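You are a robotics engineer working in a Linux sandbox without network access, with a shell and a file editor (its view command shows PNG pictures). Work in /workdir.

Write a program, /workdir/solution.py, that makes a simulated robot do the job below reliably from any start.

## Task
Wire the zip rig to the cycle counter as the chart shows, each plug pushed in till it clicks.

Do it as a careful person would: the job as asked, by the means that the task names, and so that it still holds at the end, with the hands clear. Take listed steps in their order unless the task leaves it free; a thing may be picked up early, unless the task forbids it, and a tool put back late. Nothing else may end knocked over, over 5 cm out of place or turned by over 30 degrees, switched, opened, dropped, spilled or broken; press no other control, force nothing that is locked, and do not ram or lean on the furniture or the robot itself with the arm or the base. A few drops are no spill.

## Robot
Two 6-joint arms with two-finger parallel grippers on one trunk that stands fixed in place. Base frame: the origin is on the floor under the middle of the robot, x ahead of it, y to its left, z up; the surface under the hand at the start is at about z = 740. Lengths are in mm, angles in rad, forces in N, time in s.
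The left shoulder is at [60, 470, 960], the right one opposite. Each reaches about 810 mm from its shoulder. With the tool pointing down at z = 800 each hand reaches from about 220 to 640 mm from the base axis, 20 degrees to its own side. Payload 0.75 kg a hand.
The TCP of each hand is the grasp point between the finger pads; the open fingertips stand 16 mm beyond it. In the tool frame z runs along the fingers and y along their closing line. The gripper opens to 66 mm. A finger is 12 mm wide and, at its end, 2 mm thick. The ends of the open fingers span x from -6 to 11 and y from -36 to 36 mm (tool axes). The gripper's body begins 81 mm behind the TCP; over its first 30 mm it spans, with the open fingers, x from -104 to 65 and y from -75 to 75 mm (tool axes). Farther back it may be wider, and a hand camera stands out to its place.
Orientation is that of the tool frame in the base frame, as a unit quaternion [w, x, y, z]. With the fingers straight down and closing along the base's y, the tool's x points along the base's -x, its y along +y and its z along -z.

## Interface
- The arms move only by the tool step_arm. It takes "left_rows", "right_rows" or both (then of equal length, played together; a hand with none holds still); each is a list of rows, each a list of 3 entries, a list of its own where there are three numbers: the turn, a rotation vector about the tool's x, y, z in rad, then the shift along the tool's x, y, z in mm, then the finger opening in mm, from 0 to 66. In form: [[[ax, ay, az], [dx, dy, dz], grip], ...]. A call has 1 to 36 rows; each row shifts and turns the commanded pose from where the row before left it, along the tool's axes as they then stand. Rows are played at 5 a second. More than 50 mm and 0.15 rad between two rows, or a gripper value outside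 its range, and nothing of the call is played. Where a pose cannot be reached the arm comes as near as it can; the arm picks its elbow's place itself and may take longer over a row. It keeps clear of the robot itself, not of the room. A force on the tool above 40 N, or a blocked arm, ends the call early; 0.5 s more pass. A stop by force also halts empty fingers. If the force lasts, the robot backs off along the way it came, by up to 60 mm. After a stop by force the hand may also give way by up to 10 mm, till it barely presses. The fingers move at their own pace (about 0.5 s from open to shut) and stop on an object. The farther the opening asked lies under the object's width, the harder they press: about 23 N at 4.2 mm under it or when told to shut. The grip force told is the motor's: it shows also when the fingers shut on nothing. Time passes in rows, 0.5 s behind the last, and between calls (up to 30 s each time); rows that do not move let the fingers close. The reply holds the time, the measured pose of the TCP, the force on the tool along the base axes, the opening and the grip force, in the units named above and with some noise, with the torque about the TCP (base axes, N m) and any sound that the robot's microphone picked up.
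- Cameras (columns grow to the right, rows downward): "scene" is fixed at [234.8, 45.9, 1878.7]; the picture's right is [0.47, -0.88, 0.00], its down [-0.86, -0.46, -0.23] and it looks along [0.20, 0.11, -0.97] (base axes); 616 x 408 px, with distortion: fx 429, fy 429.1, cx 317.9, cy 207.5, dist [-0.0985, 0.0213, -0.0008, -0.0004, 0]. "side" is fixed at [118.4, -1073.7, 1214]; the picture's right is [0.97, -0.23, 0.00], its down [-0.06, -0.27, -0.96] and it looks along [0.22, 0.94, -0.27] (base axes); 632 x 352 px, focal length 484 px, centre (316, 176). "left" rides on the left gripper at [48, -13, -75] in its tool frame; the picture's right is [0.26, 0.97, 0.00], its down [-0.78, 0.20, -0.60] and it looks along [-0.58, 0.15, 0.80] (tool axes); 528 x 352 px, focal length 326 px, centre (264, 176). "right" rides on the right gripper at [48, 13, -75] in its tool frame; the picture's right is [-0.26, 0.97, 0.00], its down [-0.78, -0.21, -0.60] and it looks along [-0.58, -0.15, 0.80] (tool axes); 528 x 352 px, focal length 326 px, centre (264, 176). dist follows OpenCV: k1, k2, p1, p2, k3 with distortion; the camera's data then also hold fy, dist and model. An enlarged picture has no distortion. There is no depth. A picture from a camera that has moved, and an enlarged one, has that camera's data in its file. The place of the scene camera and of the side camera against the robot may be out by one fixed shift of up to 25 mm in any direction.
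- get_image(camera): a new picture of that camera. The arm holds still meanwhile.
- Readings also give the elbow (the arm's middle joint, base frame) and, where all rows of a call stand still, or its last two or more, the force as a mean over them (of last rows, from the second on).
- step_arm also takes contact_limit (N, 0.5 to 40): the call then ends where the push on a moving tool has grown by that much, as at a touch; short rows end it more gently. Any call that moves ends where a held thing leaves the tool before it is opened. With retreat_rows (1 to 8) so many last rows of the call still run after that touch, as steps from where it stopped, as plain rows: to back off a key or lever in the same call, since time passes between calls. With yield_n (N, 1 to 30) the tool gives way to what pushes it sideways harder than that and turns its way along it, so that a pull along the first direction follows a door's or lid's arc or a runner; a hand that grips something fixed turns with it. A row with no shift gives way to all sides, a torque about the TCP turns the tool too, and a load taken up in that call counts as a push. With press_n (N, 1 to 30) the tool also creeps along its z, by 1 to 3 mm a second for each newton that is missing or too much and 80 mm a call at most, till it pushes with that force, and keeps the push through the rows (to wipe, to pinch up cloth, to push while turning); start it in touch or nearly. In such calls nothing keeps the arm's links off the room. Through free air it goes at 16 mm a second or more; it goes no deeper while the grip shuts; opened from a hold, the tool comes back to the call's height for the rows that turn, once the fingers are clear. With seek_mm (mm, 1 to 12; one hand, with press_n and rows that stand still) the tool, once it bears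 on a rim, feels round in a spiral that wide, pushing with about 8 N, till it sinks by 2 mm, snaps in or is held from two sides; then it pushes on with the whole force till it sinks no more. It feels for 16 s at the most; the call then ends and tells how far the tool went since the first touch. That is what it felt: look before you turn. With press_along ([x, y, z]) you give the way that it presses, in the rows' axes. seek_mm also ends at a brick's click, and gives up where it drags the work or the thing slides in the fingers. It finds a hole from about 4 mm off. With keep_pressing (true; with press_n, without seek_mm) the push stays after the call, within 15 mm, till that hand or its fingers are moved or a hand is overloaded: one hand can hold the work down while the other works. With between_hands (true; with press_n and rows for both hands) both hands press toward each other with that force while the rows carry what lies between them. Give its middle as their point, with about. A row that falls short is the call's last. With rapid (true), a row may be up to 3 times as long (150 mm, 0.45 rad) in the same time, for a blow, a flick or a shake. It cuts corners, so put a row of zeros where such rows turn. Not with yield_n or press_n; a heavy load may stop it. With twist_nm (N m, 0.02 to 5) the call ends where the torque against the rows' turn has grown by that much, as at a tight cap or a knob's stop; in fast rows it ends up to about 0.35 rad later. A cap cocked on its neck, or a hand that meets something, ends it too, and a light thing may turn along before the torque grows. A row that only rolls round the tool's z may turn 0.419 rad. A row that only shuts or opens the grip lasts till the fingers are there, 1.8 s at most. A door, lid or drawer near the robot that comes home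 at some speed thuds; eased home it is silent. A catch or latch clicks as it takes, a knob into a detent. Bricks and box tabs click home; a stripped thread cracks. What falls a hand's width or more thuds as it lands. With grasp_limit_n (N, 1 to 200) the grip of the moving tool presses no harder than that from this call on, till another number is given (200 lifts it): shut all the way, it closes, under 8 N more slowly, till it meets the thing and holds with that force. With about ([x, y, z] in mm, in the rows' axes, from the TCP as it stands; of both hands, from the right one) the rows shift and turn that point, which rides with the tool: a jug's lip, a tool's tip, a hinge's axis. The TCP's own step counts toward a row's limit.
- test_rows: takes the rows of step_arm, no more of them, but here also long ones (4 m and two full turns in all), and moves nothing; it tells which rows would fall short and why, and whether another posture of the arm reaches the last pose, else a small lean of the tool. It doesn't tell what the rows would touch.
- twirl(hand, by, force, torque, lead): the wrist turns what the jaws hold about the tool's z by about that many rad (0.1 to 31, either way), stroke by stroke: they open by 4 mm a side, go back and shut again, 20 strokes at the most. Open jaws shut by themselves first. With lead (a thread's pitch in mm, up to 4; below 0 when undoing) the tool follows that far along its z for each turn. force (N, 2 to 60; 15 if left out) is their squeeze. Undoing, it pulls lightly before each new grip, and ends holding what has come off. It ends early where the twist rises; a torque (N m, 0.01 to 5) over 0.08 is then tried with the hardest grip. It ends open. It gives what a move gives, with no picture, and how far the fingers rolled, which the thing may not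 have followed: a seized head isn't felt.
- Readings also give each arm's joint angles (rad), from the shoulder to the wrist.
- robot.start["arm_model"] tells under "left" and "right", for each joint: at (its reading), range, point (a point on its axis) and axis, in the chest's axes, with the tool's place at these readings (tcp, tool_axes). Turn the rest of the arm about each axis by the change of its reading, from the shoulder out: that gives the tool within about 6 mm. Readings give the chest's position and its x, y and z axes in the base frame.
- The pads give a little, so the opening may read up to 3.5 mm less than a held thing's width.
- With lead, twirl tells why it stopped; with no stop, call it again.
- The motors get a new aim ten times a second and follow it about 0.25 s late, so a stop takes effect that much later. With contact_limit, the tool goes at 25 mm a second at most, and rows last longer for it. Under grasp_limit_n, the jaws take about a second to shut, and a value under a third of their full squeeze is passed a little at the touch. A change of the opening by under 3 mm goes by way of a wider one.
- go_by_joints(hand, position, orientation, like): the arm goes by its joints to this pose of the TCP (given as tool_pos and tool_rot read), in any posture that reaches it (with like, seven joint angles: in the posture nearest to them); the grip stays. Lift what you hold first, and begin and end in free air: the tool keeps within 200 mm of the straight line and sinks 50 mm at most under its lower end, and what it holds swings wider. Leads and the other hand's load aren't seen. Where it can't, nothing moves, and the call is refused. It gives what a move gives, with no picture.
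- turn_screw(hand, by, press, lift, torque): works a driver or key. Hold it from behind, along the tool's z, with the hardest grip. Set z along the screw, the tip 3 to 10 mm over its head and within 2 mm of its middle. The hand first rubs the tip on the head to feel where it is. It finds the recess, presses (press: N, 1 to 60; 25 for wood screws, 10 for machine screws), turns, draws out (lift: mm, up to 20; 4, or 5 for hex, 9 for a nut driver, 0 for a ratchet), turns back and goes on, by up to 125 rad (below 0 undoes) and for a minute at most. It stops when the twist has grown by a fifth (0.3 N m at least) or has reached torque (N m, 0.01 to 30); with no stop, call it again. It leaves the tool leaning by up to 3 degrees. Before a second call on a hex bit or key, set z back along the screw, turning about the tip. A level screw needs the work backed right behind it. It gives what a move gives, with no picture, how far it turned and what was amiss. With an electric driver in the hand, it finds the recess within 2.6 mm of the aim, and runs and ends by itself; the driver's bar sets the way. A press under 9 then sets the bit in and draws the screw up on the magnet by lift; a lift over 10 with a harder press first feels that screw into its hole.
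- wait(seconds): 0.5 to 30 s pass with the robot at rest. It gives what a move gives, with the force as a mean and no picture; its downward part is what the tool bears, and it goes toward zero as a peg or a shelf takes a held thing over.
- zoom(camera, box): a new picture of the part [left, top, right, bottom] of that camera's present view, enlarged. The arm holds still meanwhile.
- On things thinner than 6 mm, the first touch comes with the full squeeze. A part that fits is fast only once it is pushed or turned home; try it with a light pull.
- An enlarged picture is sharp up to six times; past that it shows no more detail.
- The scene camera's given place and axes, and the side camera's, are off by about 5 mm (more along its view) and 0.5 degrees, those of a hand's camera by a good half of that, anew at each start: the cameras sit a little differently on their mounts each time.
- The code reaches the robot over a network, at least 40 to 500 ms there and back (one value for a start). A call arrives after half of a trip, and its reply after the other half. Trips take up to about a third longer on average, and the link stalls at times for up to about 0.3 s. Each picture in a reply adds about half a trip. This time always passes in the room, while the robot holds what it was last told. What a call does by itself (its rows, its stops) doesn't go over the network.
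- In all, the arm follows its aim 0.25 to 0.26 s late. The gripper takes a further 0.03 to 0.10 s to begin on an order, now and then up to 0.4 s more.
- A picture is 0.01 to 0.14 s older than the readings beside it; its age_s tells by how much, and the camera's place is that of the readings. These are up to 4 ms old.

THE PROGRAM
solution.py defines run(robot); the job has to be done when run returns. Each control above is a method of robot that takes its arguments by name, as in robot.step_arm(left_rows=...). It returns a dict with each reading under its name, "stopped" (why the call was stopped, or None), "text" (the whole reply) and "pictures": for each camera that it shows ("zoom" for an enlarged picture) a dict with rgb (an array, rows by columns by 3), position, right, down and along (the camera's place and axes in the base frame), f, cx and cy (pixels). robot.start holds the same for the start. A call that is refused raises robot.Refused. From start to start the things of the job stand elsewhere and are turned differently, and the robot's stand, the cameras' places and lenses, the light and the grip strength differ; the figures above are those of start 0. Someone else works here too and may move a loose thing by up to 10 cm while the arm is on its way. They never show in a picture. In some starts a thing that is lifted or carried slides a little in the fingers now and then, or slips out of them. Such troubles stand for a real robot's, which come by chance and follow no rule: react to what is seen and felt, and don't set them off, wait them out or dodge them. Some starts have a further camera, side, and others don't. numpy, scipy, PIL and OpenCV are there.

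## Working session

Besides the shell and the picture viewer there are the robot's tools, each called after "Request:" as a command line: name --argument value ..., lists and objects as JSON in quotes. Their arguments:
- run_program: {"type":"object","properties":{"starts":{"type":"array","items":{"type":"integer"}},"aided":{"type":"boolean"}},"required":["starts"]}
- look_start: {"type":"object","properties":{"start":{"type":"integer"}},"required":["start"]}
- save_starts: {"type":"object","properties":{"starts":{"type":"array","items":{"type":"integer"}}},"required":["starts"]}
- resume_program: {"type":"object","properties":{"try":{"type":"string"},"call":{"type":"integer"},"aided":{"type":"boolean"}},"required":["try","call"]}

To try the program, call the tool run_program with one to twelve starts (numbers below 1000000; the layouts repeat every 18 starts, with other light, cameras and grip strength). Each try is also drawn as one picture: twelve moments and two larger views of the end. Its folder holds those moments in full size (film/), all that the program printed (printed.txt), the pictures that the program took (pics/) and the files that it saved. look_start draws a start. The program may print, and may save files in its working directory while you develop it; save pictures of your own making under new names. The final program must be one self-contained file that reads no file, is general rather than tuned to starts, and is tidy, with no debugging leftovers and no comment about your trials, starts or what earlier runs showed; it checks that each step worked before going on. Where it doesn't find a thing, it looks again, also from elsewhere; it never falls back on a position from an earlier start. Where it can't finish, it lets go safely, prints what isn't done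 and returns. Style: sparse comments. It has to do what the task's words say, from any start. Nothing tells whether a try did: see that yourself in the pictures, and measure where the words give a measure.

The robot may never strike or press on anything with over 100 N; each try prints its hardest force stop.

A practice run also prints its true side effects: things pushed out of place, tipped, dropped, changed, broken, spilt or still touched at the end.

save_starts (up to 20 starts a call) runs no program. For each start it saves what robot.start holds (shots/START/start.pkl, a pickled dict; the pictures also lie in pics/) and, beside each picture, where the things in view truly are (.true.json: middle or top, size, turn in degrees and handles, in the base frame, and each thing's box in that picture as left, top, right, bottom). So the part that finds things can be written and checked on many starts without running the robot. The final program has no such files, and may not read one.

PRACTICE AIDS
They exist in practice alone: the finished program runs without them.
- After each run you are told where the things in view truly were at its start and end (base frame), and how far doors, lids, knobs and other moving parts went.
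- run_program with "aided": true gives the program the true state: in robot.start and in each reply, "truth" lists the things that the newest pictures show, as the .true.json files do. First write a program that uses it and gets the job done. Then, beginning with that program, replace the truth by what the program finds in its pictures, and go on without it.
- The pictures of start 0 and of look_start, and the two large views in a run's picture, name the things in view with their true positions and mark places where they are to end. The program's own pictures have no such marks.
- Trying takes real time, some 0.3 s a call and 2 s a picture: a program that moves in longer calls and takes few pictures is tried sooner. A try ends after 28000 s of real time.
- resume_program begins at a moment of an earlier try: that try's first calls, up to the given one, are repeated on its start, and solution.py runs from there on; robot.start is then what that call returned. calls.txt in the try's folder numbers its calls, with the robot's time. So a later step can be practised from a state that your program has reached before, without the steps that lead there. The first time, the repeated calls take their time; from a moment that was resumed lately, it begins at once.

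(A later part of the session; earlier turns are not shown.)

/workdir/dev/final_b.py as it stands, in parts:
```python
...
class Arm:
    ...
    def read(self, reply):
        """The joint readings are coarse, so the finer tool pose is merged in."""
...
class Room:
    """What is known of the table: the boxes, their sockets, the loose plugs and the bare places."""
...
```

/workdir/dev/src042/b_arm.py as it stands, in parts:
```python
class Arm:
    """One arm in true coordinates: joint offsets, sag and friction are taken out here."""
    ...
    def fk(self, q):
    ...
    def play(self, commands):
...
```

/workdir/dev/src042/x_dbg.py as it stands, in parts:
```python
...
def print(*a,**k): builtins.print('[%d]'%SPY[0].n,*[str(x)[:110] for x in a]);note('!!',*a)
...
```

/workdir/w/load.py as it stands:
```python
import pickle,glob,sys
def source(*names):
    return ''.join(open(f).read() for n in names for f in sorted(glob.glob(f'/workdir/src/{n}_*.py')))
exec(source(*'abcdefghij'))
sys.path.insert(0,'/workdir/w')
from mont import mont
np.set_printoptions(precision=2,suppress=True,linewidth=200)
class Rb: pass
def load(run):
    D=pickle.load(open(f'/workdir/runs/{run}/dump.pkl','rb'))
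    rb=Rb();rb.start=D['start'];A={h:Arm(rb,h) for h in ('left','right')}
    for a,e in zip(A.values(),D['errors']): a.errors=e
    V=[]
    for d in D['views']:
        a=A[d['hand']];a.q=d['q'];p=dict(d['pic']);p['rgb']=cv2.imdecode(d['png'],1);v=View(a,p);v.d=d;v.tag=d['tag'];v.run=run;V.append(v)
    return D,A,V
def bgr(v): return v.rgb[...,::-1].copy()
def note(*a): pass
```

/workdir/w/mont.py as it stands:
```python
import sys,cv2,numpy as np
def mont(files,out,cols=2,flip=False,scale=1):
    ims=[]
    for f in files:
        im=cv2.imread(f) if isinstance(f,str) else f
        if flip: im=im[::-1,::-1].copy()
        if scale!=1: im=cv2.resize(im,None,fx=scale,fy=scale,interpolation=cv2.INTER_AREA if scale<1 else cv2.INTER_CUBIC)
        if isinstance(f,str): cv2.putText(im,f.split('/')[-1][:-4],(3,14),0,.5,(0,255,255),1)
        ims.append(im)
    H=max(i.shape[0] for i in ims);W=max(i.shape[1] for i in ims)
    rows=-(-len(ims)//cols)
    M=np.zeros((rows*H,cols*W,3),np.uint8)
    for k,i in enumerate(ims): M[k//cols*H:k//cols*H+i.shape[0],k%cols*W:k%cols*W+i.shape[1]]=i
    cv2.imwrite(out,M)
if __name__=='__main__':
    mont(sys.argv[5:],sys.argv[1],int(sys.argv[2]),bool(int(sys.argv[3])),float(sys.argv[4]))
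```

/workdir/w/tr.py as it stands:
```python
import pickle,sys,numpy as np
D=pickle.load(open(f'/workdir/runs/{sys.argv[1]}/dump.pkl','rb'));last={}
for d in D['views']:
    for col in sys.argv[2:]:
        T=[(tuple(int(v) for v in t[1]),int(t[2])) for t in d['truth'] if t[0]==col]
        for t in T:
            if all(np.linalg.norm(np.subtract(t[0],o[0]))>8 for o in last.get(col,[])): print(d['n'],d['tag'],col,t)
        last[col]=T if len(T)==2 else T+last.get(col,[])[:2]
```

View /workdir/w/m.png

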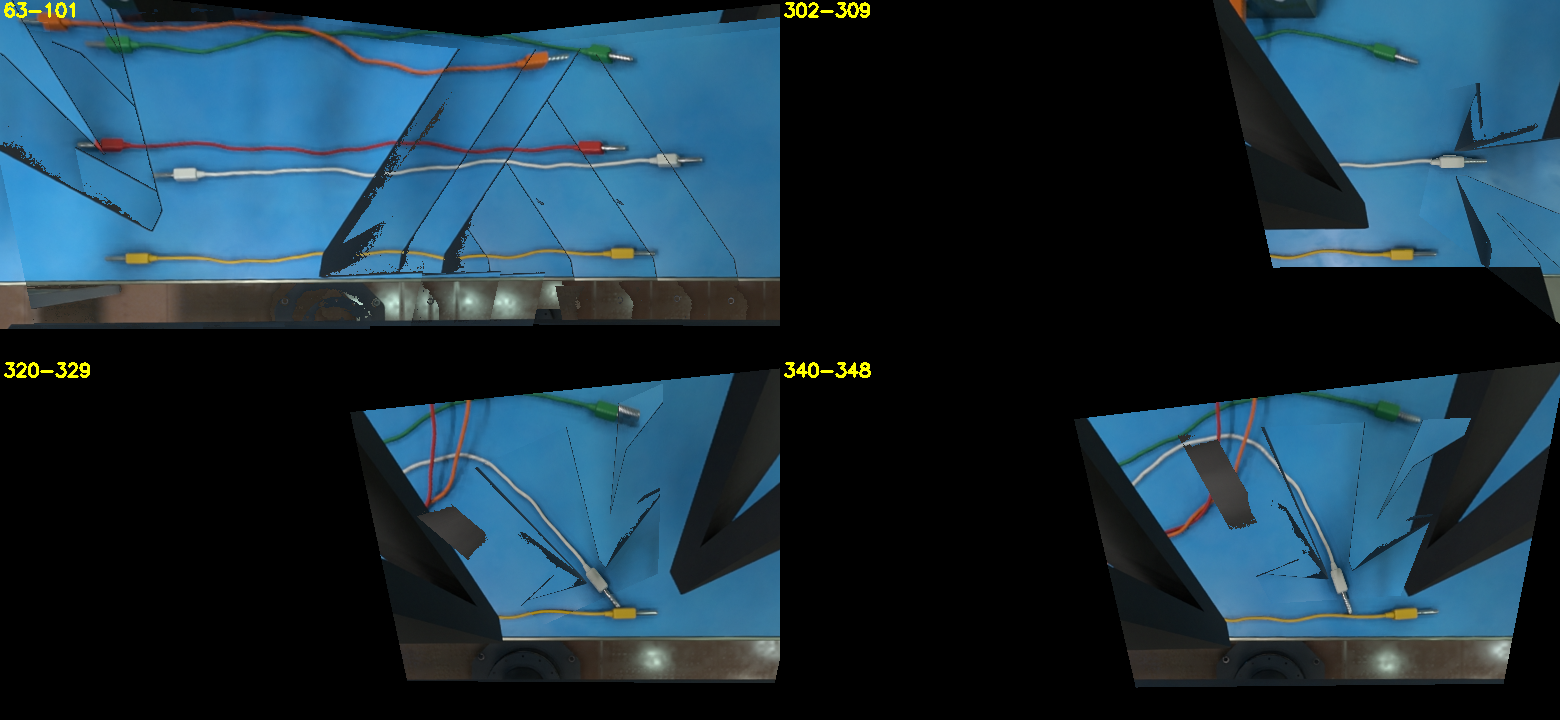

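```bash
cd /workdir; awk '/^\[5[0-9][0-9]\]|^\[6[0-4][0-9]\]/' runs/047_start264/log.txt | grep -v -E "swing|covered|gap" | cut -c1-190 | head -70; python3 w/tr.py 047_start264 yellow
```

```text
[500]   aim 26.0 f 10 -> 25.9 off [-0.1  0.1 -0.1] [ 0.3 -0.3 -0.5] F [-20.8   2.7   6.4] w 12.5 lead 31
[501]   >> heard: snap
[501]   aim 28.9 f 10 -> 29.0 off [-0.1 -0.5 -0. ] [-0.1 -0.3 -0. ] F [-23.3   4.    7.9] w 12.5 lead 32
[502]   aim 30.5 f 10 -> 29.2 off [-0.  -0.5  0. ] [-0.  -0.2 -0. ] F [-27.6   5.3  10.7] w 12.5 lead 31
[503]   aim 29.2 f 0 -> 28.8 off [-0.  -0.9  0.3] [-0.3 -0.   0.6] F [ 2.2 -0.2  0.9] w 12.5 lead 11
[510]    in socket red ['1.00/29.7', '1.00/29.9', '1.00/29.4', '1.00/29.7', '1.00/29.0', '0.98/29.0']
[510]    in socket yellow ['1.00/28.8', '0.95/29.5', '1.00/28.4', '0.94/29.0', '1.00/27.9', '0.91/28.2']
[510]    in socket green ['0.98/29.6', '0.98/29.7', '0.99/29.3', '0.98/29.3', '0.99/28.6', '0.99/28.7']
[510]    in socket white ['0.99/29.1', '0.83/30.7', '0.99/28.7', '0.90/29.0', '0.95/28.1', '0.89/28.2']
[510]    in socket orange ['1.00/29.3', '1.00/29.7', '1.00/29.0', '1.00/29.6', '1.00/28.5', '0.94/28.3']
[515]    in socket yellow ['1.00/23.3', '1.00/23.4', '1.00/22.8', '1.00/22.7', '1.00/22.5', '1.00/22.5']
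[515] revisit 0 yellow
[520]    in socket yellow ['1.00/21.8', '0.88/22.8', '1.00/21.7', '0.88/22.5', '1.00/21.6', '0.87/22.1']
[522] down [-2.8  0.5  0.2] [-11.4  13.    2.9]
[523] width 12.7
[524]   aim 24.8 f 0 -> 24.8 off [ 0.  -0.4  0.7] [-0.3  0.1  0.1] F [-14.6  14.5   3.9] w 12.7 lead 16
[525]   aim 27.8 f 2 -> 25.6 off [ 0.1 -1.1  0.6] [ 0.1  0.5 -0. ] F [-19.7  16.1   6.4] w 12.6 lead 28
[526]   aim 28.6 f 4 -> 28.8 off [-0.1 -1.   0.2] [ 0.4 -0.4 -0.4] F [-16.4   8.9   6.5] w 12.6 lead 42
[527]   aim 30.8 f 4 -> 30.1 off [-0.1 -0.9 -0.1] [ 0.3 -0.5 -0.3] F [-23.   17.    6.6] w 12.6 lead 42
[528]   aim 32.1 f 4 -> 31.0 off [-0.1 -1.2  0.1] [ 0.5 -0.3 -0.2] F [-24.6  16.1   5.2] w 12.6 lead 42
[529]   aim 33.0 f 6 -> 31.7 off [-0.  -0.9 -0. ] [ 0.5 -0.3 -0.5] F [-10.2  -4.4   6. ] w 12.6 lead 57
[530]   aim 33.7 f 8 -> 31.8 off [-0.1 -1.  -0.2] [ 0.5 -0.4 -0.6] F [-27.8  13.2   6.4] w 12.6 lead 72
[531]   aim 33.8 f 10 -> 31.9 off [-0.  -1.1 -0.2] [ 0.5 -0.3 -0.6] F [-21.4  -0.4   8.6] w 12.6 lead 87
[532]   aim 33.9 f 12 -> 31.9 off [-0.1 -1.1 -0.2] [ 0.6 -0.3 -0.6] F [-22.9   0.9   6.5] w 12.6 lead 103
[533]   aim 33.9 f 14 -> 32.0 off [-0.1 -1.1 -0.4] [ 0.8 -0.5 -0.8] F [-25.6   1.8   8.3] w 12.7 lead 118
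[534]   aim 34.0 f 16 -> 31.7 off [-0.1 -1.1 -0. ] [ 1.  -0.8 -0.7] F [  8.  -10.8   3.2] w 12.7 lead 133
[535]   aim 33.7 f 18 -> 31.8 off [-0.2 -1.1 -0. ] [ 1.  -0.8 -0.7] F [ 5.1 -7.9  1.6] w 12.7 lead 148
[536]   aim 33.8 f 20 -> 31.8 off [-0.2 -1.2 -0.1] [ 1.1 -1.  -0.8] F [ 2.4 -4.8  1.8] w 12.7 lead 164
[537]   aim 31.8 f 0 -> 26.2 off [ 0.6 -1.4  1.7] [-2.2  3.1  1.9] F [14.   6.5 -3.2] w 12.7 lead 21
[538]   aim 26.2 f 0 -> 23.0 off [ 0.6 -1.4  1.3] [-2.8  3.1  1.8] F [25.6 -6.8 -0.3] w 12.6 lead 15
[539]   aim 26.0 f 2 -> 17.9 off [ 0.6 -2.   0.7] [-1.2  2.7  1.2] F [12.7  1.5  1.8] w 12.7 lead 30
[540]   >> heard: pop
[540]   aim 20.9 f 2 -> 10.8 off [ 0.4 -2.6 -0.7] [-0.8  2.   0.9] F [16.7 -3.1  0.6] w 12.7 lead 30
[541]   aim 13.8 f 2 -> -49.7 off [  1.  -37.4 -13.4] [-0.1  3.2 -5. ] F [  9.9 -15.3  -0.7] w 12.7 lead 30
[542]   aim -46.7 f 2 -> -113.5 off [  0.7 -13.3   0.2] [-0.8  2.3 -3.5] F [  5.9 -10.7  -0.3] w 12.7 lead 72
[543]   aim -110.5 f 2 -> -177.2 off [ 0.7 -2.8  4.4] [-1.3  2.4 -3.1] F [  5.9 -10.8  -5.1] w 12.7 lead 48
[544]   aim -174.2 f 2 -> -239.7 off [0.6 3.2 8.2] [-1.7  2.  -2.7] F [ 3.3 -9.8 -5. ] w 12.7 lead 37
[545]   >> left hand out of reach, approached as far as the arm can: row 2 (row 2: the arm would meet the robot's body; short by 31.0 mm and 0.0 rad)
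[545] !! yellow plug: the left hand fell short of its aim
[547] roll -10 2.14 1
[550] hold 1.0 [-2.2  0.2 -0.6] [-0.  -4.3  1.1] ring [-0.  0. -0.]
[550] !! yellow plug: it sits badly in the fingers
[562] !! Laying it down: the left hand has no clear way
[573]   >> left hand out of reach, approached as far as the arm can: row 1 (row 1: the arm is stretched; short by 33.0 mm and 0.017 rad)
[573] !! Parking: the left hand fell short of its aim
[579]    in socket white ['0.84/29.7', '0.80/31.9', '0.85/29.0', '0.87/31.3', '0.80/28.7', '0.76/29.1']
[579]    in socket red ['1.00/28.9', '1.00/29.6', '1.00/29.0', '1.00/29.2', '1.00/28.6', '1.00/28.7']
[579]    in socket orange ['0.99/29.3', '0.90/29.5', '0.99/28.8', '0.90/28.9', '0.99/28.4', '0.89/28.2']
[579]    in socket green ['1.00/29.8', '0.90/30.2', '1.00/29.6', '0.91/29.7', '1.00/29.0', '0.93/29.1']
[579] == 0 yellow [449.  -59.  747.1] 9 [523.3  12.8 780. ]
[585] grip right 0 [30.  0.] True 2.52 clutter 0.0 False
[586] pre 0.69 [454.2 -57.8 750.4] [4.4 0.1 3.4] 0.83
[589] down [-3.4 -0.2 -3. ] [-6.3 -6.9  6.1]
[590] width 13.0
[590] slide
[592] roll 10 2.52 1
[595] hold 0.91 [-10.1  -2.1  -0. ] [-0.1 13.6 -1.1] ring [ 0.  -0.9 -0.9]
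[595] !! yellow plug: it sits badly in the fingers
[601] laid [-0.6 -0.2  3.9] 12.9 [-2.6 -7.3  4.4]
[608] == 0 yellow [ 333.4 -137.4  746.9] -36 [523.3  12.8 780. ]
[615] grip left 0 [38.  0.] True 4.86 clutter 0.0 False
[616] pre 0.98 [ 336.  -137.7  748.6] [ 2.4 -0.5  1.7] -0.22
[618] down [ 0.8 -0.9 -1.4] [-4.9 14.9  4.6]
[619] width 13.1
[620] roll 0 1.59 1
[623] hold 1.0 [-2.   0.8 -0.5] [-0.   5.4 -0.6] ring [ 0.   0.1 -0.3]
[628]   ready [ 1.   0.2 -0.3] [-7.9 10.7  2.6] [ 1.1  0.9  1.2 -1.   0.8  1.7]
[629]   aim 5.0 f 0 -> 2.6 off [ 0.  -0.3 -0.7] [-0.   0.2  0.1] F [-8.3 11.8  3.6] w 13.1 lead 18
[630]   aim 5.6 f 0 -> 5.2 off [ 0.   0.2 -0.8] [-0.2  0.2  0.2] F [-3.3  4.2  1.9] w 13.1 lead 16
[631]   aim 8.2 f 2 -> 7.6 off [-0.1  0.8 -1.3] [ 0.4 -0.3 -0.4] F [-7.4  8.3  2. ] w 13.1 lead 25
5 sight_sockets yellow ((318, 503, 747), 85)
5 sight_sockets yellow ((255, -160, 747), -95)
321 see_hold yellow ((462, 13, 778), 0)
351 overlook yellow ((301, 453, 747), 82)
351 overlook yellow ((510, 14, 780), 1)
484 see_hold yellow ((464, 283, 779), -1)
510 inspect yellow ((517, 280, 780), 0)
550 see_hold yellow ((458, -37, 799), -3)
579 overlook yellow ((454, -54, 753), 0)
595 see_hold yellow ((452, 12, 777), -1)
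608 overlook yellow ((340, -139, 748), -36)
623 see_hold yellow ((460, 16, 782), 0)
649 inspect yellow ((517, 15, 780), 0)
```

```bash
cd /workdir; cat > w/edge.py <<'E'
exec(open('/workdir/w/load.py').read())
for run in sys.argv[1:]:
    D,A,V=load(run);room=Room([])
    vs=[v for v in V if v.tag=='overlook'][:10]
    for v in vs: room.note(v,0.6)
    prof=(1-room.clutter).mean(axis=1)
    print(run,[int(room.CELLS[np.argmax(prof>t),0,0]) for t in (0.15,0.3,0.45)],prof[:30:3].round(2),prof.max().round(2))
E
python3 w/edge.py 047_start256 047_start257 047_start258 047_start259 047_start260 047_start261 047_start262 044_start243 045_start252 045_start251
```

```text
047_start256 [190, 190, 190] [0.87 0.86 0.87 0.87 0.84 0.83 0.76 0.83 0.85 0.85] 0.87Traceback (most recent call last):
  File "/workdir/w/edge.py", line 3, in <module>
    D,A,V=load(run);room=Room([])
          ~~~~^^^^^
  File "<string>", line 10, in load
FileNotFoundError: [Errno 2] No such file or directory: '/workdir/runs/047_start257/dump.pkl'
```

```bash
cd /workdir; cat src/h_push.py; awk '/^\[3[12][0-9]\]|^\[3[34][0-9]\]/' runs/047_start264/log.txt | grep -v -E "swing|covered|gap" | cut -c1-170 | head -50; ls runs/047_start25*
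```

```text
class Push:
    """Guides a held plug along a socket's axis. The arm is soft, so the command leads by what the push bends it."""

    STAND_OFF = -24.0
    ENTERED = 6.0
    MOST = 20.0
    LEASH = 92.0  # a command much farther ahead of the tool counts as a blocked arm

    def __init__(self, arm, hold, socket, offset):
        self.arm, self.hold, self.socket = arm, hold, socket
        self.offset = offset + [0, 0.6 * arm.side, -0.2]  # a push bends the arm inward

    def pose(self, depth):
        p, R = tool_pose(self.socket.plug_at(depth, self.socket.roll), self.hold)
        return p + self.offset, R

    @property
    def depth(self):
        return self.socket.depth(in_room(self.hold, *self.arm.pose()))

    def face(self, way):
        """Sets the arm's friction for going in (1), staying (0) or coming out (-1)."""
        self.arm.sense = way * np.sign(self.arm.ik(*self.pose(20)) - self.arm.ik(*self.pose(10)))

    def step(self, depth, force, rows=2):
        arm = self.arm
        q = arm.ik(*self.pose(depth))
        command = q + arm.lag(q, arm.give(q, self.socket.mouth, force * self.socket.axis))
        lead = np.linalg.norm(arm.fk(command)[0] - arm.fk(arm.q)[0])
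        command[0] = arm.q[0] + (command[0] - arm.q[0]) * self.LEASH / max(lead, self.LEASH)
        arm.play(np.linspace(arm.command, command, rows + 1)[1:])
        p, R = self.pose(self.depth)  # DBG
        note("  aim %.1f f %.0f -> %.1f" % (depth, force, self.depth), "off", arm.pose()[0] - p, np.degrees(turn_vector(arm.pose()[1] @ R.T)), "F", arm.force, "w", arm.width, "lead %.0f" % lead)  # DBG

    def advance(self, by, force):
        """A step along the axis that steers against sideways drift. Tells how far the plug went."""
        before = self.depth
        self.arm.trim += 0.4 * (self.arm.ik(*self.pose(before)) - self.arm.q)
        self.step(before + by, force)
        return abs(self.depth - before)

    def ease(self):
        self.face(0)
        self.step(self.depth, 0, 4)

    def line_up(self):
        self.arm.move(*self.pose(-12), step=5, within=0.7, tries=2)
        self.arm.move(*self.pose(-3), step=3, within=0.5, tries=3)
        note("  ready", self.arm.pose()[0] - self.pose(-3)[0], self.arm.force, self.arm.q)  # DBG

    def enter(self):
        """Gets the pin past the rim. Tells whether it is in."""
        trim = self.arm.trim.copy()
        self.step(max(5, self.depth), 0, 4)
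        for force in range(0, 13, 2):
            if self.depth < self.ENTERED:
                self.advance(3, force)
        self.arm.trim = trim
        return self.depth >= self.ENTERED

    def thrust(self):
        """Pushes a little harder whenever the plug sticks, till it clicks or the arm can do no more."""
        arm, clicks, force = self.arm, self.arm.clicks, 2.0
        self.face(1)
        for _ in range(24 if self.enter() else 0):
            by = 3 if self.depth < 28 else 2
            gain = self.advance(by, force)
            hard = force >= self.MOST or np.linalg.norm(arm.force) > 33
            if arm.clicks > clicks or self.depth > PIN_LENGTH + 6 or hard and gain < 0.3:
                break
            if gain < by - 1 and not hard:
                force += 2
        if arm.clicks > clicks and self.depth < PIN_LENGTH + 0.5:
            self.step(PIN_LENGTH + 0.5, force)
        self.ease()

    def drive(self):
        """Thrusts as long as that gains ground. Tells whether the plug clicked."""
        arm, clicks = self.arm, self.arm.clicks
        for _ in range(6):
            before = self.depth
            try:
                self.thrust()
            except Trouble as trouble:
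                print(f"{self.socket.colour} plug: {trouble}")
                self.face(0)
            if arm.clicks > clicks or arm.width < 2 or not max(12, before + 0.3) < self.depth < PIN_LENGTH + 6:
                break
        return arm.clicks > clicks

    def withdraw(self):
        force = 0.0
        self.face(-1)
        for _ in range(24):
            if self.depth < self.ENTERED:
                return self.arm.move(*self.pose(self.STAND_OFF), step=5)
            stuck = self.advance(-3, -force) < 2
            if stuck and np.linalg.norm(self.arm.force) > 33:
                break
            force = np.clip(force + (2 if stuck else -2), 0, self.MOST)
        self.ease()
        raise Trouble("it sticks in the socket")
[312] grip left 0 [22. -8.] True 3.92 clutter 0.0 False
[313] pre 1.0 [ 256.8 -146.1  748.7] [0.  1.9 2. ] -0.02
[316] down [-1.8  0.1 -0.1] [-7.1 17.7  3.7]
[317] width 12.6
[318] roll -10 2.05 1
[321] hold 1.0 [-1.5 -0.5 -0.5] [-0.  -2.7  0.2] ring [ 0.   0.  -0.5]
[326]   ready [ 1.3  0.8 -1. ] [ 1.7 -2.6  2.8] [ 0.9  0.9  1.1 -0.3  0.8  1.1]
[327]   aim 5.0 f 0 -> 1.9 off [ 0.  -0.2 -0.4] [-0.1  0.1 -0.3] F [-10.4  11.1   3.1] w 12.6 lead 19
[328]   aim 4.9 f 0 -> 3.4 off [ 0.  -0.6  0.3] [ 0.1  0.2 -0.1] F [-11.2  12.2   2.6] w 12.6 lead 16
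[329]   aim 6.4 f 2 -> 5.5 off [-0.  -0.4  0.2] [ 0.1 -0.  -0.1] F [-12.3  10.1  -0.1] w 12.6 lead 26
[330]   aim 8.5 f 4 -> 8.8 off [-0.1 -0.1 -0.3] [ 0.1 -0.7 -0.6] F [-12.6   6.7   0.9] w 12.6 lead 39
[331]   aim 11.8 f 2 -> 10.2 off [-0.  -0.5  0. ] [ 0.4 -0.1 -0.1] F [-15.2  12.4   2.2] w 12.6 lead 27
[332]   aim 13.2 f 4 -> 11.4 off [ 0.  -0.5  0.1] [ 0.3 -0.  -0.4] F [-18.4  11.5   2.3] w 12.6 lead 40
[333]   aim 14.4 f 6 -> 16.6 off [-0.1 -0.3 -0.2] [ 0.1 -0.6 -0.5] F [-19.4  10.5   2. ] w 12.6 lead 54
[334]   aim 19.6 f 6 -> 16.9 off [-0.  -0.6 -0.1] [ 0.6 -0.2 -0.5] F [-21.7   9.9   4.2] w 12.6 lead 54
[335]   aim 19.9 f 8 -> 17.4 off [-0.  -0.5  0.1] [ 0.5 -0.2 -0.5] F [-18.4   3.6   4.1] w 12.6 lead 69
[336]   aim 20.4 f 10 -> 19.1 off [-0.1 -0.8 -0.4] [ 0.6 -0.4 -0.5] F [-30.1  15.6   5.6] w 12.6 lead 83
[337]   aim 22.1 f 10 -> 19.5 off [-0.1 -0.8 -0.4] [ 0.6 -0.4 -0.4] F [-31.1  14.1   6.7] w 12.6 lead 84
[338]   aim 22.5 f 10 -> 19.7 off [-0.1 -0.5 -0.2] [ 0.6 -0.4 -0.4] F [-28.1  10.1   6.4] w 12.6 lead 84
[339]   aim 22.7 f 12 -> 25.0 off [-0.2 -0.5  0.3] [-0.1 -1.  -0.3] F [-25.9   6.6   3.1] w 12.6 lead 99
[340]   >> heard: snap
[340]   aim 28.0 f 12 -> 29.0 off [-0.2 -0.3  0.3] [ 0.  -1.1 -0.4] F [-29.8  10.3   2.8] w 12.6 lead 100
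[341]   aim 30.5 f 12 -> 29.7 off [-0.2 -0.5  0.5] [ 0.3 -0.7 -0.3] F [-33.3  12.9   5.8] w 12.6 lead 99
[342]   aim 29.7 f 0 -> 23.6 off [ 0.3 -1.3  2.4] [-0.9  1.7  1.2] F [25.  -7.2 -3.6] w 12.6 lead 20
[345] == 3 orange [ 418.1 -321.9  746.8] -96 [ 523.4 -122.2  780. ]
runs/047_start256:
calls.txt
dump.pkl
film
film.png
log.txt
pics
printed.txt
solution.py

runs/047_start258:
calls.txt
dump.pkl
film
film.png
log.txt
pics
printed.txt
solution.py

runs/047_start259:
calls.txt
dump.pkl
film
film.png
log.txt
pics
printed.txt
solution.py
```

```bash
cd /workdir; cat > w/ez.py <<'E'
import glob,re,sys,numpy as np
R=[]
for f in sorted(sum((glob.glob('runs/%s_*/log.txt'%r) for r in sys.argv[1:]),[])):
    steps=[];snap=False
    for l in open(f):
        m=re.search(r'== (\d) (\w+) \[(.*?)\] (-?\d+) \[(.*?)\]',l)
        if m: sy=float(m[5].split()[1]);sx=float(m[5].split()[0])
        m=re.search(r'grip (left|right)',l)
        if m: hand=m[1]
        if 'ready' in l or 'revisit' in l: steps=[];snap=False
        if 'heard: snap' in l: snap=True
        m=re.search(r'aim (\S+) f (\S+) -> (\S+) off \[(.*?)\] \[(.*?)\] F \[(.*?)\]',l)
        if m:
            s=(float(m[1]),float(m[2]),float(m[3]),np.array(m[4].split(),float),np.array(m[6].split(),float))
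            if snap and s[1]==0:
                off=np.array([t[3] for t in steps[1:]])
                R.append((hand,sx,sy,len(steps),steps[-1][1],steps[-1][2],s[2]-steps[-1][2],s[4][0],off[:,1].sum()*.4,off[:,2].sum()*.4,f[5:17],max(np.linalg.norm(t[4]) for t in steps)));snap=False
            steps.append(s)
print(len(R))
for hand in('left','right'):
  for lo,hi in((-200,-50),(-50,40),(40,130),(130,300),(300,500)):
    r=np.array([x[3:10] +(x[11],) for x in R if x[0]==hand and lo<x[2]<=hi])
    if len(r): print(hand,lo,hi,'n',len(r),'steps %.1f force %.1f depth %.1f retreat %.1f Fx %.0f wy %.1f wz %.1f Fmax %.0f'%tuple(r.mean(0)),'| sd ret %.1f wy %.1f'%(r[:,3].std(),r[:,5].std()),'min ret %.1f'%r[:,3].min(),'corr %.2f'%np.corrcoef(r[:,3],r[:,5])[0,1])
for x in sorted(R,key=lambda x:x[6])[:14]: print(*[round(v,1) if isinstance(v,float) else v for v in x])
E
python3 w/ez.py 038 041 043 044 045 047
```

```text
514
left -50 40 n 20 steps 12.8 force 8.5 depth 30.6 retreat -0.5 Fx 3 wy 0.2 wz -1.8 Fmax 30 | sd ret 1.3 wy 2.1 min ret -6.1 corr 0.26
left 40 130 n 48 steps 12.8 force 8.7 depth 30.6 retreat -0.2 Fx 1 wy 0.2 wz -1.3 Fmax 28 | sd ret 0.3 wy 2.9 min ret -0.8 corr -0.15
left 130 300 n 168 steps 13.4 force 9.5 depth 30.2 retreat -0.2 Fx 0 wy 1.0 wz -1.0 Fmax 26 | sd ret 0.2 wy 2.7 min ret -0.7 corr -0.03
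left 300 500 n 80 steps 14.8 force 12.2 depth 30.1 retreat -0.3 Fx 1 wy 0.3 wz -2.0 Fmax 28 | sd ret 0.2 wy 2.4 min ret -0.7 corr 0.05
right -200 -50 n 114 steps 12.9 force 8.4 depth 30.2 retreat -0.1 Fx 1 wy -0.0 wz -0.6 Fmax 28 | sd ret 0.2 wy 2.2 min ret -0.7 corr -0.13
right -50 40 n 74 steps 13.1 force 8.1 depth 30.1 retreat -0.1 Fx 1 wy 0.3 wz -1.0 Fmax 31 | sd ret 0.2 wy 2.0 min ret -0.8 corr -0.11
left 523.3 12.8 15 12.0 29.7 -6.1 25.0 -2.8 0.1 047_start264 36.2
left 517.0 98.6 13 6.0 32.6 -0.8 -8.5 3.5 -0.4 038_start163 22.4
right 522.5 12.3 21 12.0 30.7 -0.8 -5.2 2.7 3.5 045_start246 34.1
left 530.5 417.8 17 18.0 31.1 -0.7 1.9 -2.0 -5.8 038_start165 27.6
right 522.4 -122.7 15 12.0 31.6 -0.7 5.2 3.2 -0.1 045_start246 24.4
left 516.4 229.8 17 18.0 34.5 -0.7 3.7 14.4 -8.9 045_start256 34.3
right 521.9 12.7 13 12.0 31.0 -0.7 -2.6 0.4 -2.3 038_start156 30.7
left 513.3 380.3 23 18.0 31.0 -0.7 -3.3 5.6 -4.0 038_start161 35.2
right 518.3 20.1 17 10.0 29.8 -0.7 -9.8 -2.4 -6.0 044_start244 38.9
left 579.9 371.4 15 16.0 30.3 -0.7 1.8 -2.2 -5.0 047_start258 30.5
left 516.4 139.8 14 12.0 34.8 -0.7 -0.8 7.2 -6.5 045_start256 34.1
right 517.6 -31.4 11 6.0 31.1 -0.6 -7.4 -1.2 0.3 038_start163 33.5
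left 524.0 62.9 13 8.0 30.5 -0.6 -4.6 -2.6 -0.5 038_start165 25.3
left 515.9 140.9 13 8.0 30.8 -0.6 -0.2 3.2 -1.0 038_start166 22.9
```

```bash
cd /workdir; cat src/x_dbg.py; sed -n '336,346p;534,542p' runs/047_start264/calls.txt | cut -c1-260; grep -h ">>" runs/04[3457]*/log.txt | sed 's/^\[[0-9]*\] *//; s/[0-9.]\+/N/g' | sort | uniq -c | sort -rn | head -20
```

```text
import pickle,time,traceback
np.set_printoptions(precision=1,suppress=True,linewidth=170)
SPY=[]
import builtins
LOGF=open('log.txt','w')
def note(*a): builtins.print('[%d]'%SPY[0].n,*[round(float(x),2) if isinstance(x,(float,np.floating)) else x for x in a],file=LOGF,flush=True)
def print(*a,**k): builtins.print('[%d]'%SPY[0].n,*[str(x)[:110] for x in a]);note('!!',*a)
class Spy:
    def __init__(s,robot):
        s.robot=robot;s.start=robot.start;s.Refused=robot.Refused;s.truth=robot.start.get('truth');s.n=0;s.t=0;s.last=robot.start;SPY[:]=[s]
    def __getattr__(s,name):
        f=getattr(s.robot,name)
        def g(**kw):
            r=f(**kw);s.n+=1;s.last=r;s.t=r.get('time_s',s.t)
            if name=='step_arm':
                ex=[l for l in r['text'].split('\n') if not l.startswith(('left_','right_','chest','time_s','left joints','right joints','stops so far'))]
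                if ex: note('  >>',' | '.join(ex))
            if r.get('truth'): s.truth=r['truth']
            return r
        return g
    def plugs(s,c=None): return [(t['name'][:-5],np.array(t['centre']),(t['yaw']+270)%360-180,t['tilt']) for t in (s.truth or []) if t['name'].endswith('plug') and c in (None,t['name'][:-5])]
VIEWS=[]
def _wrap(name):
    f=getattr(Arm,name)
    def g(self,*a):
        v=f(self,*a);r=self.robot.last
        import sys
        fr=sys._getframe(1);tag=fr.f_code.co_name
        if tag=='visit': tag=fr.f_back.f_code.co_name
        loc={k:dict(vars(x)) for k,x in fr.f_locals.items() if isinstance(x,Plug)}
        if 'socket' in fr.f_locals: loc['mouth']=fr.f_locals['socket'].mouth;loc['roll']=fr.f_locals['socket'].roll
        pic=dict(list(r['pictures'].values())[0]);png=cv2.imencode('.png',pic.pop('rgb'))[1]
        VIEWS.append(dict(n=self.robot.n,hand=self.name,q=v.q,pic=pic,png=png,truth=self.robot.plugs(),errors=self.errors.copy(),tag=tag,width=self.width,loc=loc))
        return v
    setattr(Arm,name,g)
_wrap('view');_wrap('close_view')
def run(robot):
    robot=Spy(robot);job=Job(robot)
    try: job.run()
    except Exception: builtins.print(traceback.format_exc());note(traceback.format_exc())
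    print('seated',[s.seated for s in job.room.sockets],'cpu',time.process_time())
    pickle.dump(dict(views=VIEWS,start=dict(robot.start),errors=[a.errors for a in job.arms],panels=[(p.x,p.y,p.yaw) for p in job.survey.panels],clutter=job.room.clutter,sockets=[(s.colour,s.roll,s.seated) for s in job.room.sockets]),open('dump.pkl','wb'))
336 548.5 s step_arm
337 549.8 s step_arm
338 551.1 s step_arm
339 552.5 s step_arm
340 553.9 s step_arm
341 555.2 s step_arm
342 557.5 s step_arm
343 559.3 s step_arm
344 561.2 s step_arm
345 562.7 s step_arm
346 563.2 s test_rows
534 860.2 s step_arm
535 861.6 s step_arm
536 862.8 s step_arm
537 864.5 s step_arm
538 866.2 s step_arm
539 867.6 s step_arm
540 868.9 s step_arm
541 870.2 s step_arm
542 871.9 s step_arm
    388 >> heard: snap
      4 >> heard: thud
      2 >> stopped in row N (right hand): the force on the tool passed its limit at N N (the readings are from after the stop); the commanded pose is now the measured one
      2 >> left hand out of reach, approached as far as the arm can: row N (row N: the arm would meet the robot's body; short by N mm and N rad)
      1 >> stopped in row N (right hand): the arm was blocked; the commanded pose is now the measured one
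      1 >> stopped in row N (left hand): the force on the tool passed its limit at N N (the readings are from after the stop); the commanded pose is now the measured one
      1 >> stopped in row N (left hand): the arm was blocked; the commanded pose is now the measured one
      1 >> left hand out of reach, approached as far as the arm can: row N (row N: the arm is stretched; short by N mm and N rad)
      1 >> heard: snap | stopped in row N (right hand): the arm was blocked; the commanded pose is now the measured one
      1 >> heard: pop
```

```bash
cd /workdir; cat > w/ez2.py <<'E'
import glob,re,sys,numpy as np
R=[]
for f in sorted(sum((glob.glob('runs/%s_*/log.txt'%r) for r in sys.argv[1:]),[])):
    steps=[];snap=False
    for l in open(f):
        m=re.search(r'== (\d) (\w+) \[(.*?)\] (-?\d+) \[(.*?)\]',l)
        if m: sy=float(m[5].split()[1]);sx=float(m[5].split()[0])
        m=re.search(r'grip (left|right)',l)
        if m: hand=m[1]
        if 'ready' in l or 'revisit' in l: steps=[];snap=False;q=l.split('[')[-1].strip()
        if 'heard: snap' in l: snap=True
        m=re.search(r'\[(\d+)\] +aim (\S+) f (\S+) -> (\S+) off \[(.*?)\] \[(.*?)\] F \[(.*?)\].*lead (\d+)',l)
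        if m:
            s=(float(m[2]),float(m[3]),float(m[4]),np.array(m[5].split(),float),np.array(m[7].split(),float),int(m[8]))
            if snap and s[1]==0:
                R.append((max(t[5] for t in steps),f[5:17],m[1],hand,sx,sy,steps[-1][1],round(s[2]-steps[-1][2],1),steps[-1][4][0],s[4][0],q));snap=False
            steps.append(s)
for x in sorted(R)[::-1][:28]: print(*x)
print(np.histogram([x[0] for x in R],[0,40,60,80,92,100,200])[0])
E
python3 w/ez2.py 038 041 043 044 045 047; awk '/^\[34[0-9]\]|^\[35[0-2]\]/' runs/047_start264/log.txt | cut -c1-150
```

```text
129 038_start165 224 left 523.2 17.9 16.0 -0.3 -18.3 6.9 0.9  0.9  1.1 -0.4  1.   1.1]
119 038_start152 523 right 525.2 19.4 14.0 -0.1 -34.4 -6.2 1.   1.   1.  -0.5  0.8  1.3]
116 045_start252 326 right 573.3 24.4 14.0 0.3 -28.1 6.1 0.9  1.   1.1 -0.3  0.5  1.2]
115 045_start246 556 right 522.5 12.3 12.0 -0.8 -21.2 -5.2 0.9  0.9  1.2 -0.1  0.6  1. ]
105 045_start248 333 right 523.8 20.9 12.0 -0.3 -32.4 -2.4 1.   1.   1.1 -0.5  0.8  1.4]
103 047_start267 498 right 527.8 16.9 12.0 0.1 -32.7 3.3 1.   1.   1.1 -0.6  0.8  1.3]
101 038_start156 532 right 521.9 12.7 12.0 -0.7 -29.1 -2.6 0.9  0.9  1.2 -0.1  0.6  1. ]
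100 047_start264 342 left 523.3 12.8 12.0 -6.1 -33.3 25.0 0.9  0.9  1.1 -0.3  0.8  1.1]
98 045_start247 393 right 522.9 -32.5 12.0 0.0 -29.1 1.0 0.9  0.9  1.  -0.3  1.   1. ]
94 044_start243 282 right 574.9 27.2 10.0 0.0 -33.1 2.4 0.9  1.   1.  -0.3  0.5  1.2]
92 047_start258 365 left 574.4 16.3 12.0 -0.3 -32.9 9.4 0.8  0.9  1.2 -0.4  0.5  1.3]
88 044_start242 516 right 525.0 18.8 6.0 0.0 -24.3 4.6 1.   0.9  1.1 -0.5  0.8  1.2]
87 044_start233 279 left 513.3 -20.2 10.0 -0.3 -30.8 5.4 1.   0.9  1.1 -0.6  0.7  1.3]
86 047_start263 173 right 522.5 -70.1 12.0 -0.5 -32.2 2.3 0.9  0.8  1.2 -0.3  0.9  1.1]
86 044_start244 207 right 518.3 20.1 10.0 -0.7 -34.5 -9.8 0.9  0.9  1.1 -0.1  0.7  1. ]
84 038_start162 468 right 572.8 -20.6 10.0 0.3 -30.6 1.7 0.9  0.9  1.1 -0.4  0.7  1.1]
84 038_start157 379 right 522.5 -33.1 10.0 -0.3 -26.4 15.2 0.9  0.9  1.1 -0.4  1.   1. ]
83 047_start268 340 right 522.8 -73.8 12.0 0.5 -24.7 -15.3 0.9  0.8  1.3 -0.6  0.8  1.2]
83 044_start243 245 right 575.2 -17.8 10.0 0.0 -30.8 3.6 0.8  0.9  1.2 -0.   0.5  0.8]
83 038_start157 341 right 522.5 -78.1 12.0 -0.3 -31.7 -0.3 0.9  0.8  1.3 -0.4  0.8  1.1]
82 047_start265 378 right 522.9 -32.2 10.0 -0.1 -33.3 0.1 0.9  0.9  1.1 -0.4  0.9  1. ]
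82 045_start255 219 left 523.1 17.5 10.0 0.0 -23.2 4.6 0.9  0.9  1.1 -0.5  0.9  1.2]
82 038_start152 307 right 525.7 -25.6 10.0 0.0 -31.0 5.6 0.9  0.9  1.1 -0.5  1.   1.1]
82 038_start152 232 right 526.1 -70.6 12.0 0.4 -25.8 -2.1 0.9  0.8  1.4 -0.7  0.7  1.3]
81 047_start260 505 right 526.3 20.2 10.0 0.0 -21.3 6.7 1.   0.9  1.2 -0.5  0.6  1.3]
81 043_start234 453 right 573.0 -21.5 10.0 -0.4 -32.8 -5.7 0.8  0.9  1.1 -0.2  0.6  0.9]
80 044_start240 368 left 573.6 16.8 10.0 0.0 -25.6 9.3 0.8  0.9  1.2 -0.3  0.5  1.1]
80 044_start237 215 left 524.6 18.8 10.0 -0.1 -28.8 -5.7 0.9  0.9  1.2 -0.6  0.9  1.2]
[180 205 101  17   3   8]
[340]   >> heard: snap
[340]   aim 28.0 f 12 -> 29.0 off [-0.2 -0.3  0.3] [ 0.  -1.1 -0.4] F [-29.8  10.3   2.8] w 12.6 lead 100
[341]   aim 30.5 f 12 -> 29.7 off [-0.2 -0.5  0.5] [ 0.3 -0.7 -0.3] F [-33.3  12.9   5.8] w 12.6 lead 99
[342]   aim 29.7 f 0 -> 23.6 off [ 0.3 -1.3  2.4] [-0.9  1.7  1.2] F [25.  -7.2 -3.6] w 12.6 lead 20
[345] == 3 orange [ 418.1 -321.9  746.8] -96 [ 523.4 -122.2  780. ]
[348] swing left [-0. -0. -0.  0.  0. -0.] None 568.6
```

```bash
cd /workdir; cat > solution.py <<'E'
def run(robot):
    print(robot.start["text"])
    print({k: v for k, v in robot.start.items() if k not in ("text", "pictures", "arm_model", "truth")})
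    r = robot.step_arm(left_rows=[[[0, 0, 0], [0, 0, 0], 0]] * 2)
    print(r["text"])
E
```

```text
(no output)
```

Request:
resume_program --try "047_start264" --call 534 --aided true

```text
start 264: the program ran to its end; ended at 862 s after 1 calls; force stops 0; side effects: zr yellow lead b is still touched; picture: runs/048_start264/film.png
truly, at the start (base frame, mm): red lead middle [395.0, -57.0, 744.0]; red plug middle [337.0, 262.0, 747.0], turned -3.0 degrees; red plug middle [461.0, -375.0, 747.0], turned -178.0 degrees; yellow lead middle [286.0, 171.0, 743.0]; yellow plug middle [318.0, 503.0, 747.0], turned -5.0 degrees; yellow plug middle [255.0, -160.0, 747.0], turned 175.0 degrees; green lead middle [441.0, 1.0, 746.0]; green plug middle [303.0, 296.0, 751.0], turned 36.0 degrees; green plug middle [510.0, -323.0, 747.0], turned -169.0 degrees; white lead middle [401.0, 137.0, 743.0]; white plug middle [397.0, 470.0, 747.0], turned 3.0 degrees; white plug middle [376.0, -194.0, 747.0], turned 171.0 degrees; orange lead middle [434.0, 53.0, 743.0]; orange plug middle [447.0, 385.0, 747.0], turned -3.0 degrees; orange plug middle [410.0, -279.0, 747.0], turned 169.0 degrees
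truly, at the end (base frame, mm): red lead middle [370.0, 122.0, 757.0]; red plug middle [517.0, 325.0, 780.0], turned -90.0 degrees; red plug middle [517.0, -75.0, 780.0], turned -90.0 degrees; yellow lead middle [350.0, 141.0, 757.0]; yellow plug middle [517.0, 280.0, 780.0], turned -90.0 degrees; yellow plug middle [517.0, 15.0, 780.0], turned -90.0 degrees; green lead middle [370.0, 38.0, 757.0]; green plug middle [517.0, 235.0, 780.0], turned -90.0 degrees; green plug middle [517.0, -165.0, 780.0], turned -90.0 degrees; white lead middle [388.0, 45.0, 755.0]; white plug middle [517.0, 190.0, 780.0], turned -90.0 degrees; white plug middle [517.0, -30.0, 780.0], turned -90.0 degrees; orange lead middle [365.0, 24.0, 756.0]; orange plug middle [517.0, 145.0, 780.0], turned -90.0 degrees; orange plug middle [517.0, -120.0, 780.0], turned -90.0 degrees
time_s: 860.2
left_tool_pos: [506.1, 13.3, 793.5]
left_tool_rot: [0.185, -0.018, 0.98, -0.073]
left_ft_force: [8.4, -9.8, 4.3]
left_torque: [0.19, 0.31, 0.12]
left_width: 13.0
left_grasp_force: 33.0
left_joint angles: [0.855, 0.998, 0.0, 0.894, -0.239, 0.908, 1.005]
left_elbow: [248.9, 252.3, 1073.3]
right_tool_pos: [274.4, -412.7, 1009.0]
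right_tool_rot: [-0.002, 0.001, 0.999, 0.04]
right_ft_force: [-0.8, 1.2, 0.3]
right_torque: [-0.06, 0.06, -0.12]
right_width: 66.0
right_grasp_force: 0.1
right_joint angles: [0.19, -0.45, 0.0, 2.182, 0.08, 1.4, 0.18]
right_elbow: [-18.9, -483.1, 1255.6]
left joints allow a turn about the tool's z of: [4.014, -1.92]
chest position: [-0.1, -0.0, 960.1]
chest axes: [[1.0, 0.0, 0.0002], [0.0, 1.0, -0.0001], [-0.0002, 0.0001, 1.0]]
{'stopped': None, 'time_s': 860.2, 'left_tool_pos': [506.1, 13.3, 793.5], 'left_tool_rot': [0.185, -0.018, 0.98, -0.073], 'left_ft_force': [8.4, -9.8, 4.3], 'left_torque': [0.19, 0.31, 0.12], 'left_width': 13.0, 'left_grasp_force': 33.0, 'left_joint angles': [0.855, 0.998, 0.0, 0.894, -0.239, 0.908, 1.005], 'left_elbow': [248.9, 252.3, 1073.3], 'right_tool_pos': [274.4, -412.7, 1009.0], 'right_tool_rot': [-0.002, 0.001, 0.999, 0.04], 'right_ft_force': [-0.8, 1.2, 0.3], 'right_torque': [-0.06, 0.06, -0.12], 'right_width': 66.0, 'right_grasp_force': 0.1, 'right_joint angles': [0.19, -0.45, 0.0, 2.182, 0.08, 1.4, 0.18], 'right_elbow': [-18.9, -483.1, 1255.6], "left joints allow a turn about the tool's z of": [4.014, -1.92], 'chest position': [-0.1, -0.0, 960.1], 'chest axes': [[1.0, 0.0, 0.0002], [0.0, 1.0, -0.0001], [-0.0002, 0.0001, 1.0]]}
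time_s: 861.6
left_tool_pos: [506.1, 13.3, 793.5]
left_tool_rot: [0.186, -0.018, 0.98, -0.074]
left_ft_force: [8.0, -9.2, 3.2]
left_mean force: [7.44, -9.79, 2.3]
left_torque: [0.18, 0.3, 0.07]
left_width: 13.0
left_grasp_force: 33.0
left_joint angles: [0.855, 0.998, 0.0, 0.895, -0.239, 0.906, 1.007]
left_elbow: [248.9, 252.3, 1073.3]
right_tool_pos: [274.4, -412.8, 1009.0]
right_tool_rot: [-0.002, 0.001, 0.999, 0.04]
right_ft_force: [0.8, 1.7, 0.2]
right_mean force: [0.21, 0.92, -0.07]
right_torque: [-0.03, 0.07, -0.08]
right_width: 66.0
right_grasp_force: 0.0
right_joint angles: [0.19, -0.45, 0.0, 2.182, 0.08, 1.4, 0.18]
right_elbow: [-18.9, -483.1, 1255.6]
left joints allow a turn about the tool's z of: [4.014, -1.92]
chest position: [-0.0, -0.0, 960.1]
chest axes: [[1.0, 0.0, 0.0002], [0.0, 1.0, -0.0001], [-0.0002, 0.0001, 1.0]]
```

```bash
cd /workdir; cat src/a_geom.py src/b_arm.py > solution.py; cat >> solution.py <<'E'

def note(*a): pass
def run(robot):
    np.set_printoptions(precision=2,suppress=True,linewidth=170)
    robot.start["pictures"] = robot.get_image(camera="left")["pictures"]
    arm = Arm(robot, "left"); arm.opening = 0.0
    for name, way in (("j0", [1,0,0,0,0,0]), ("j0 again", [1,0,0,0,0,0])):
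        last = None
        for i in range(30):
            c = arm.command + np.array(way) * -0.01 * (4 if i < 2 else 1)
            before, old = arm.q.copy(), arm.command.copy()
            try:
                arm.play([c] * 2)
            except Trouble as t:
                print("trouble", t); break
            lead = np.linalg.norm(arm.fk(arm.command)[0] - arm.fk(arm.q)[0])
            print(name, i, "lead %.0f" % lead, "dq", arm.command - arm.q, "F", arm.force, arm.fk(arm.q)[0])
            if last is not None and arm.force[0] > last + 17 and arm.force[0] > -3:
                print("collapse"); arm.command = before + (c - old); break
            last = arm.force[0]
E
```

```text
(no output)
```

Request:
resume_program --try "047_start264" --call 534 --aided true

```text
start 264: the program ran to its end; ended at 883 s after 18 calls; force stops 0; side effects: zr yellow lead b is still touched; picture: runs/049_start264/film.png
truly, at the start (base frame, mm): red lead middle [395.0, -57.0, 744.0]; red plug middle [337.0, 262.0, 747.0], turned -3.0 degrees; red plug middle [461.0, -375.0, 747.0], turned -178.0 degrees; yellow lead middle [286.0, 171.0, 743.0]; yellow plug middle [318.0, 503.0, 747.0], turned -5.0 degrees; yellow plug middle [255.0, -160.0, 747.0], turned 175.0 degrees; green lead middle [441.0, 1.0, 746.0]; green plug middle [303.0, 296.0, 751.0], turned 36.0 degrees; green plug middle [510.0, -323.0, 747.0], turned -169.0 degrees; white lead middle [401.0, 137.0, 743.0]; white plug middle [397.0, 470.0, 747.0], turned 3.0 degrees; white plug middle [376.0, -194.0, 747.0], turned 171.0 degrees; orange lead middle [434.0, 53.0, 743.0]; orange plug middle [447.0, 385.0, 747.0], turned -3.0 degrees; orange plug middle [410.0, -279.0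, 747.0], turned 169.0 degrees
truly, at the end (base frame, mm): red lead middle [370.0, 122.0, 757.0]; red plug middle [517.0, 325.0, 780.0], turned -90.0 degrees; red plug middle [517.0, -75.0, 780.0], turned -90.0 degrees; yellow lead middle [351.0, 141.0, 757.0]; yellow plug middle [517.0, 280.0, 780.0], turned -90.0 degrees; yellow plug middle [517.0, 15.0, 780.0], turned -90.0 degrees; green lead middle [370.0, 38.0, 757.0]; green plug middle [517.0, 235.0, 780.0], turned -90.0 degrees; green plug middle [517.0, -165.0, 780.0], turned -90.0 degrees; white lead middle [388.0, 45.0, 755.0]; white plug middle [517.0, 190.0, 780.0], turned -90.0 degrees; white plug middle [517.0, -30.0, 780.0], turned -90.0 degrees; orange lead middle [365.0, 24.0, 756.0]; orange plug middle [517.0, 145.0, 780.0], turned -90.0 degrees; orange plug middle [517.0, -120.0, 780.0], turned -90.0 degrees
j0 0 lead 26 dq [-0.04  0.    0.   -0.    0.   -0.  ] F [-11.2   5.2   0.1] [506.09  13.29 793.61]
j0 1 lead 51 dq [-0.08  0.   -0.   -0.01  0.01 -0.  ] F [ -0.4 -15.    2.2] [506.19  13.39 793.38]
j0 2 lead 57 dq [-0.08  0.   -0.   -0.03  0.    0.01] F [-17.9   3.9   0.1] [506.22  13.79 793.57]
j0 3 lead 63 dq [-0.09  0.   -0.   -0.03  0.    0.01] F [-10.9  -5.7   2.5] [506.3   13.8  793.58]
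j0 4 lead 70 dq [-0.1   0.   -0.   -0.03  0.    0.01] F [-18.3  -0.2   2.8] [506.35  13.77 793.57]
j0 5 lead 76 dq [-0.11  0.   -0.   -0.04  0.    0.01] F [-16.1  -3.9   3.2] [506.4   13.59 793.49]
j0 6 lead 82 dq [-0.12  0.   -0.   -0.04  0.    0.01] F [-18.5  -2.2   2.7] [506.42  13.68 793.49]
trouble stopped in row 2 (left hand): the arm was blocked; the commanded pose is now the measured one
j0 again 0 lead 26 dq [-0.04  0.   -0.    0.    0.   -0.  ] F [  4.2 -10.1   1.8] [506.4   13.62 793.7 ]
j0 again 1 lead 51 dq [-0.08  0.    0.   -0.02 -0.   -0.  ] F [-6.1 -6.   1.3] [506.49  13.74 793.9 ]
j0 again 2 lead 57 dq [-0.08 -0.    0.   -0.02  0.    0.  ] F [-7.3 -8.2  2.9] [506.57  13.73 793.81]
j0 again 3 lead 64 dq [-0.09  0.    0.   -0.02  0.    0.  ] F [-16.5   2.5   2. ] [506.58  13.81 793.8 ]
j0 again 4 lead 70 dq [-0.1   0.    0.   -0.03  0.    0.  ] F [ -8.1 -11.1   0.7] [506.6   13.84 793.8 ]
j0 again 5 lead 76 dq [-0.11  0.    0.   -0.03  0.    0.01] F [-17.4  -0.3   3.3] [506.59  13.89 793.8 ]
j0 again 6 lead 82 dq [-0.12 -0.    0.01 -0.03 -0.01  0.01] F [-25.1   6.1   2.5] [506.69  14.02 793.92]
j0 again 7 lead 89 dq [-0.13 -0.    0.   -0.03 -0.    0.01] F [ -4.6 -18.4   5.3] [506.82  13.91 793.41]
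trouble stopped in row 2 (left hand): the arm was blocked; the commanded pose is now the measured one
```

```bash
cd /workdir; python3 w/edge.py 047_start258 047_start259 047_start261 047_start262 044_start243 045_start252 045_start251 045_start249 044_start240 2>&1 | cut -c1-160
```

```text
047_start258 [228, 230, 232] [0.   0.   0.   0.   0.   0.   0.14 0.48 0.79 0.81] 0.81
047_start259 [190, 190, 190] [0.83 0.81 0.79 0.85 0.85 0.82 0.81 0.82 0.83 0.77] 0.86
047_start261 [226, 228, 230] [0.   0.   0.   0.   0.   0.   0.17 0.79 0.8  0.81] 0.81
047_start262 [190, 190, 190] [0.84 0.84 0.84 0.84 0.82 0.71 0.74 0.69 0.73 0.78] 0.84
044_start243 [226, 228, 230] [0.   0.   0.   0.   0.   0.   0.3  0.81 0.81 0.81] 0.81
045_start252 [228, 230, 232] [0.   0.   0.   0.   0.   0.   0.   0.59 0.81 0.81] 0.81
045_start251 [190, 190, 190] [0.76 0.73 0.69 0.79 0.65 0.72 0.74 0.78 0.8  0.8 ] 0.81
045_start249 [190, 190, 190] [0.83 0.87 0.87 0.83 0.79 0.79 0.73 0.84 0.85 0.83] 0.87
044_start240 [226, 230, 232] [0.   0.   0.   0.   0.   0.   0.19 0.46 0.73 0.81] 0.81
```

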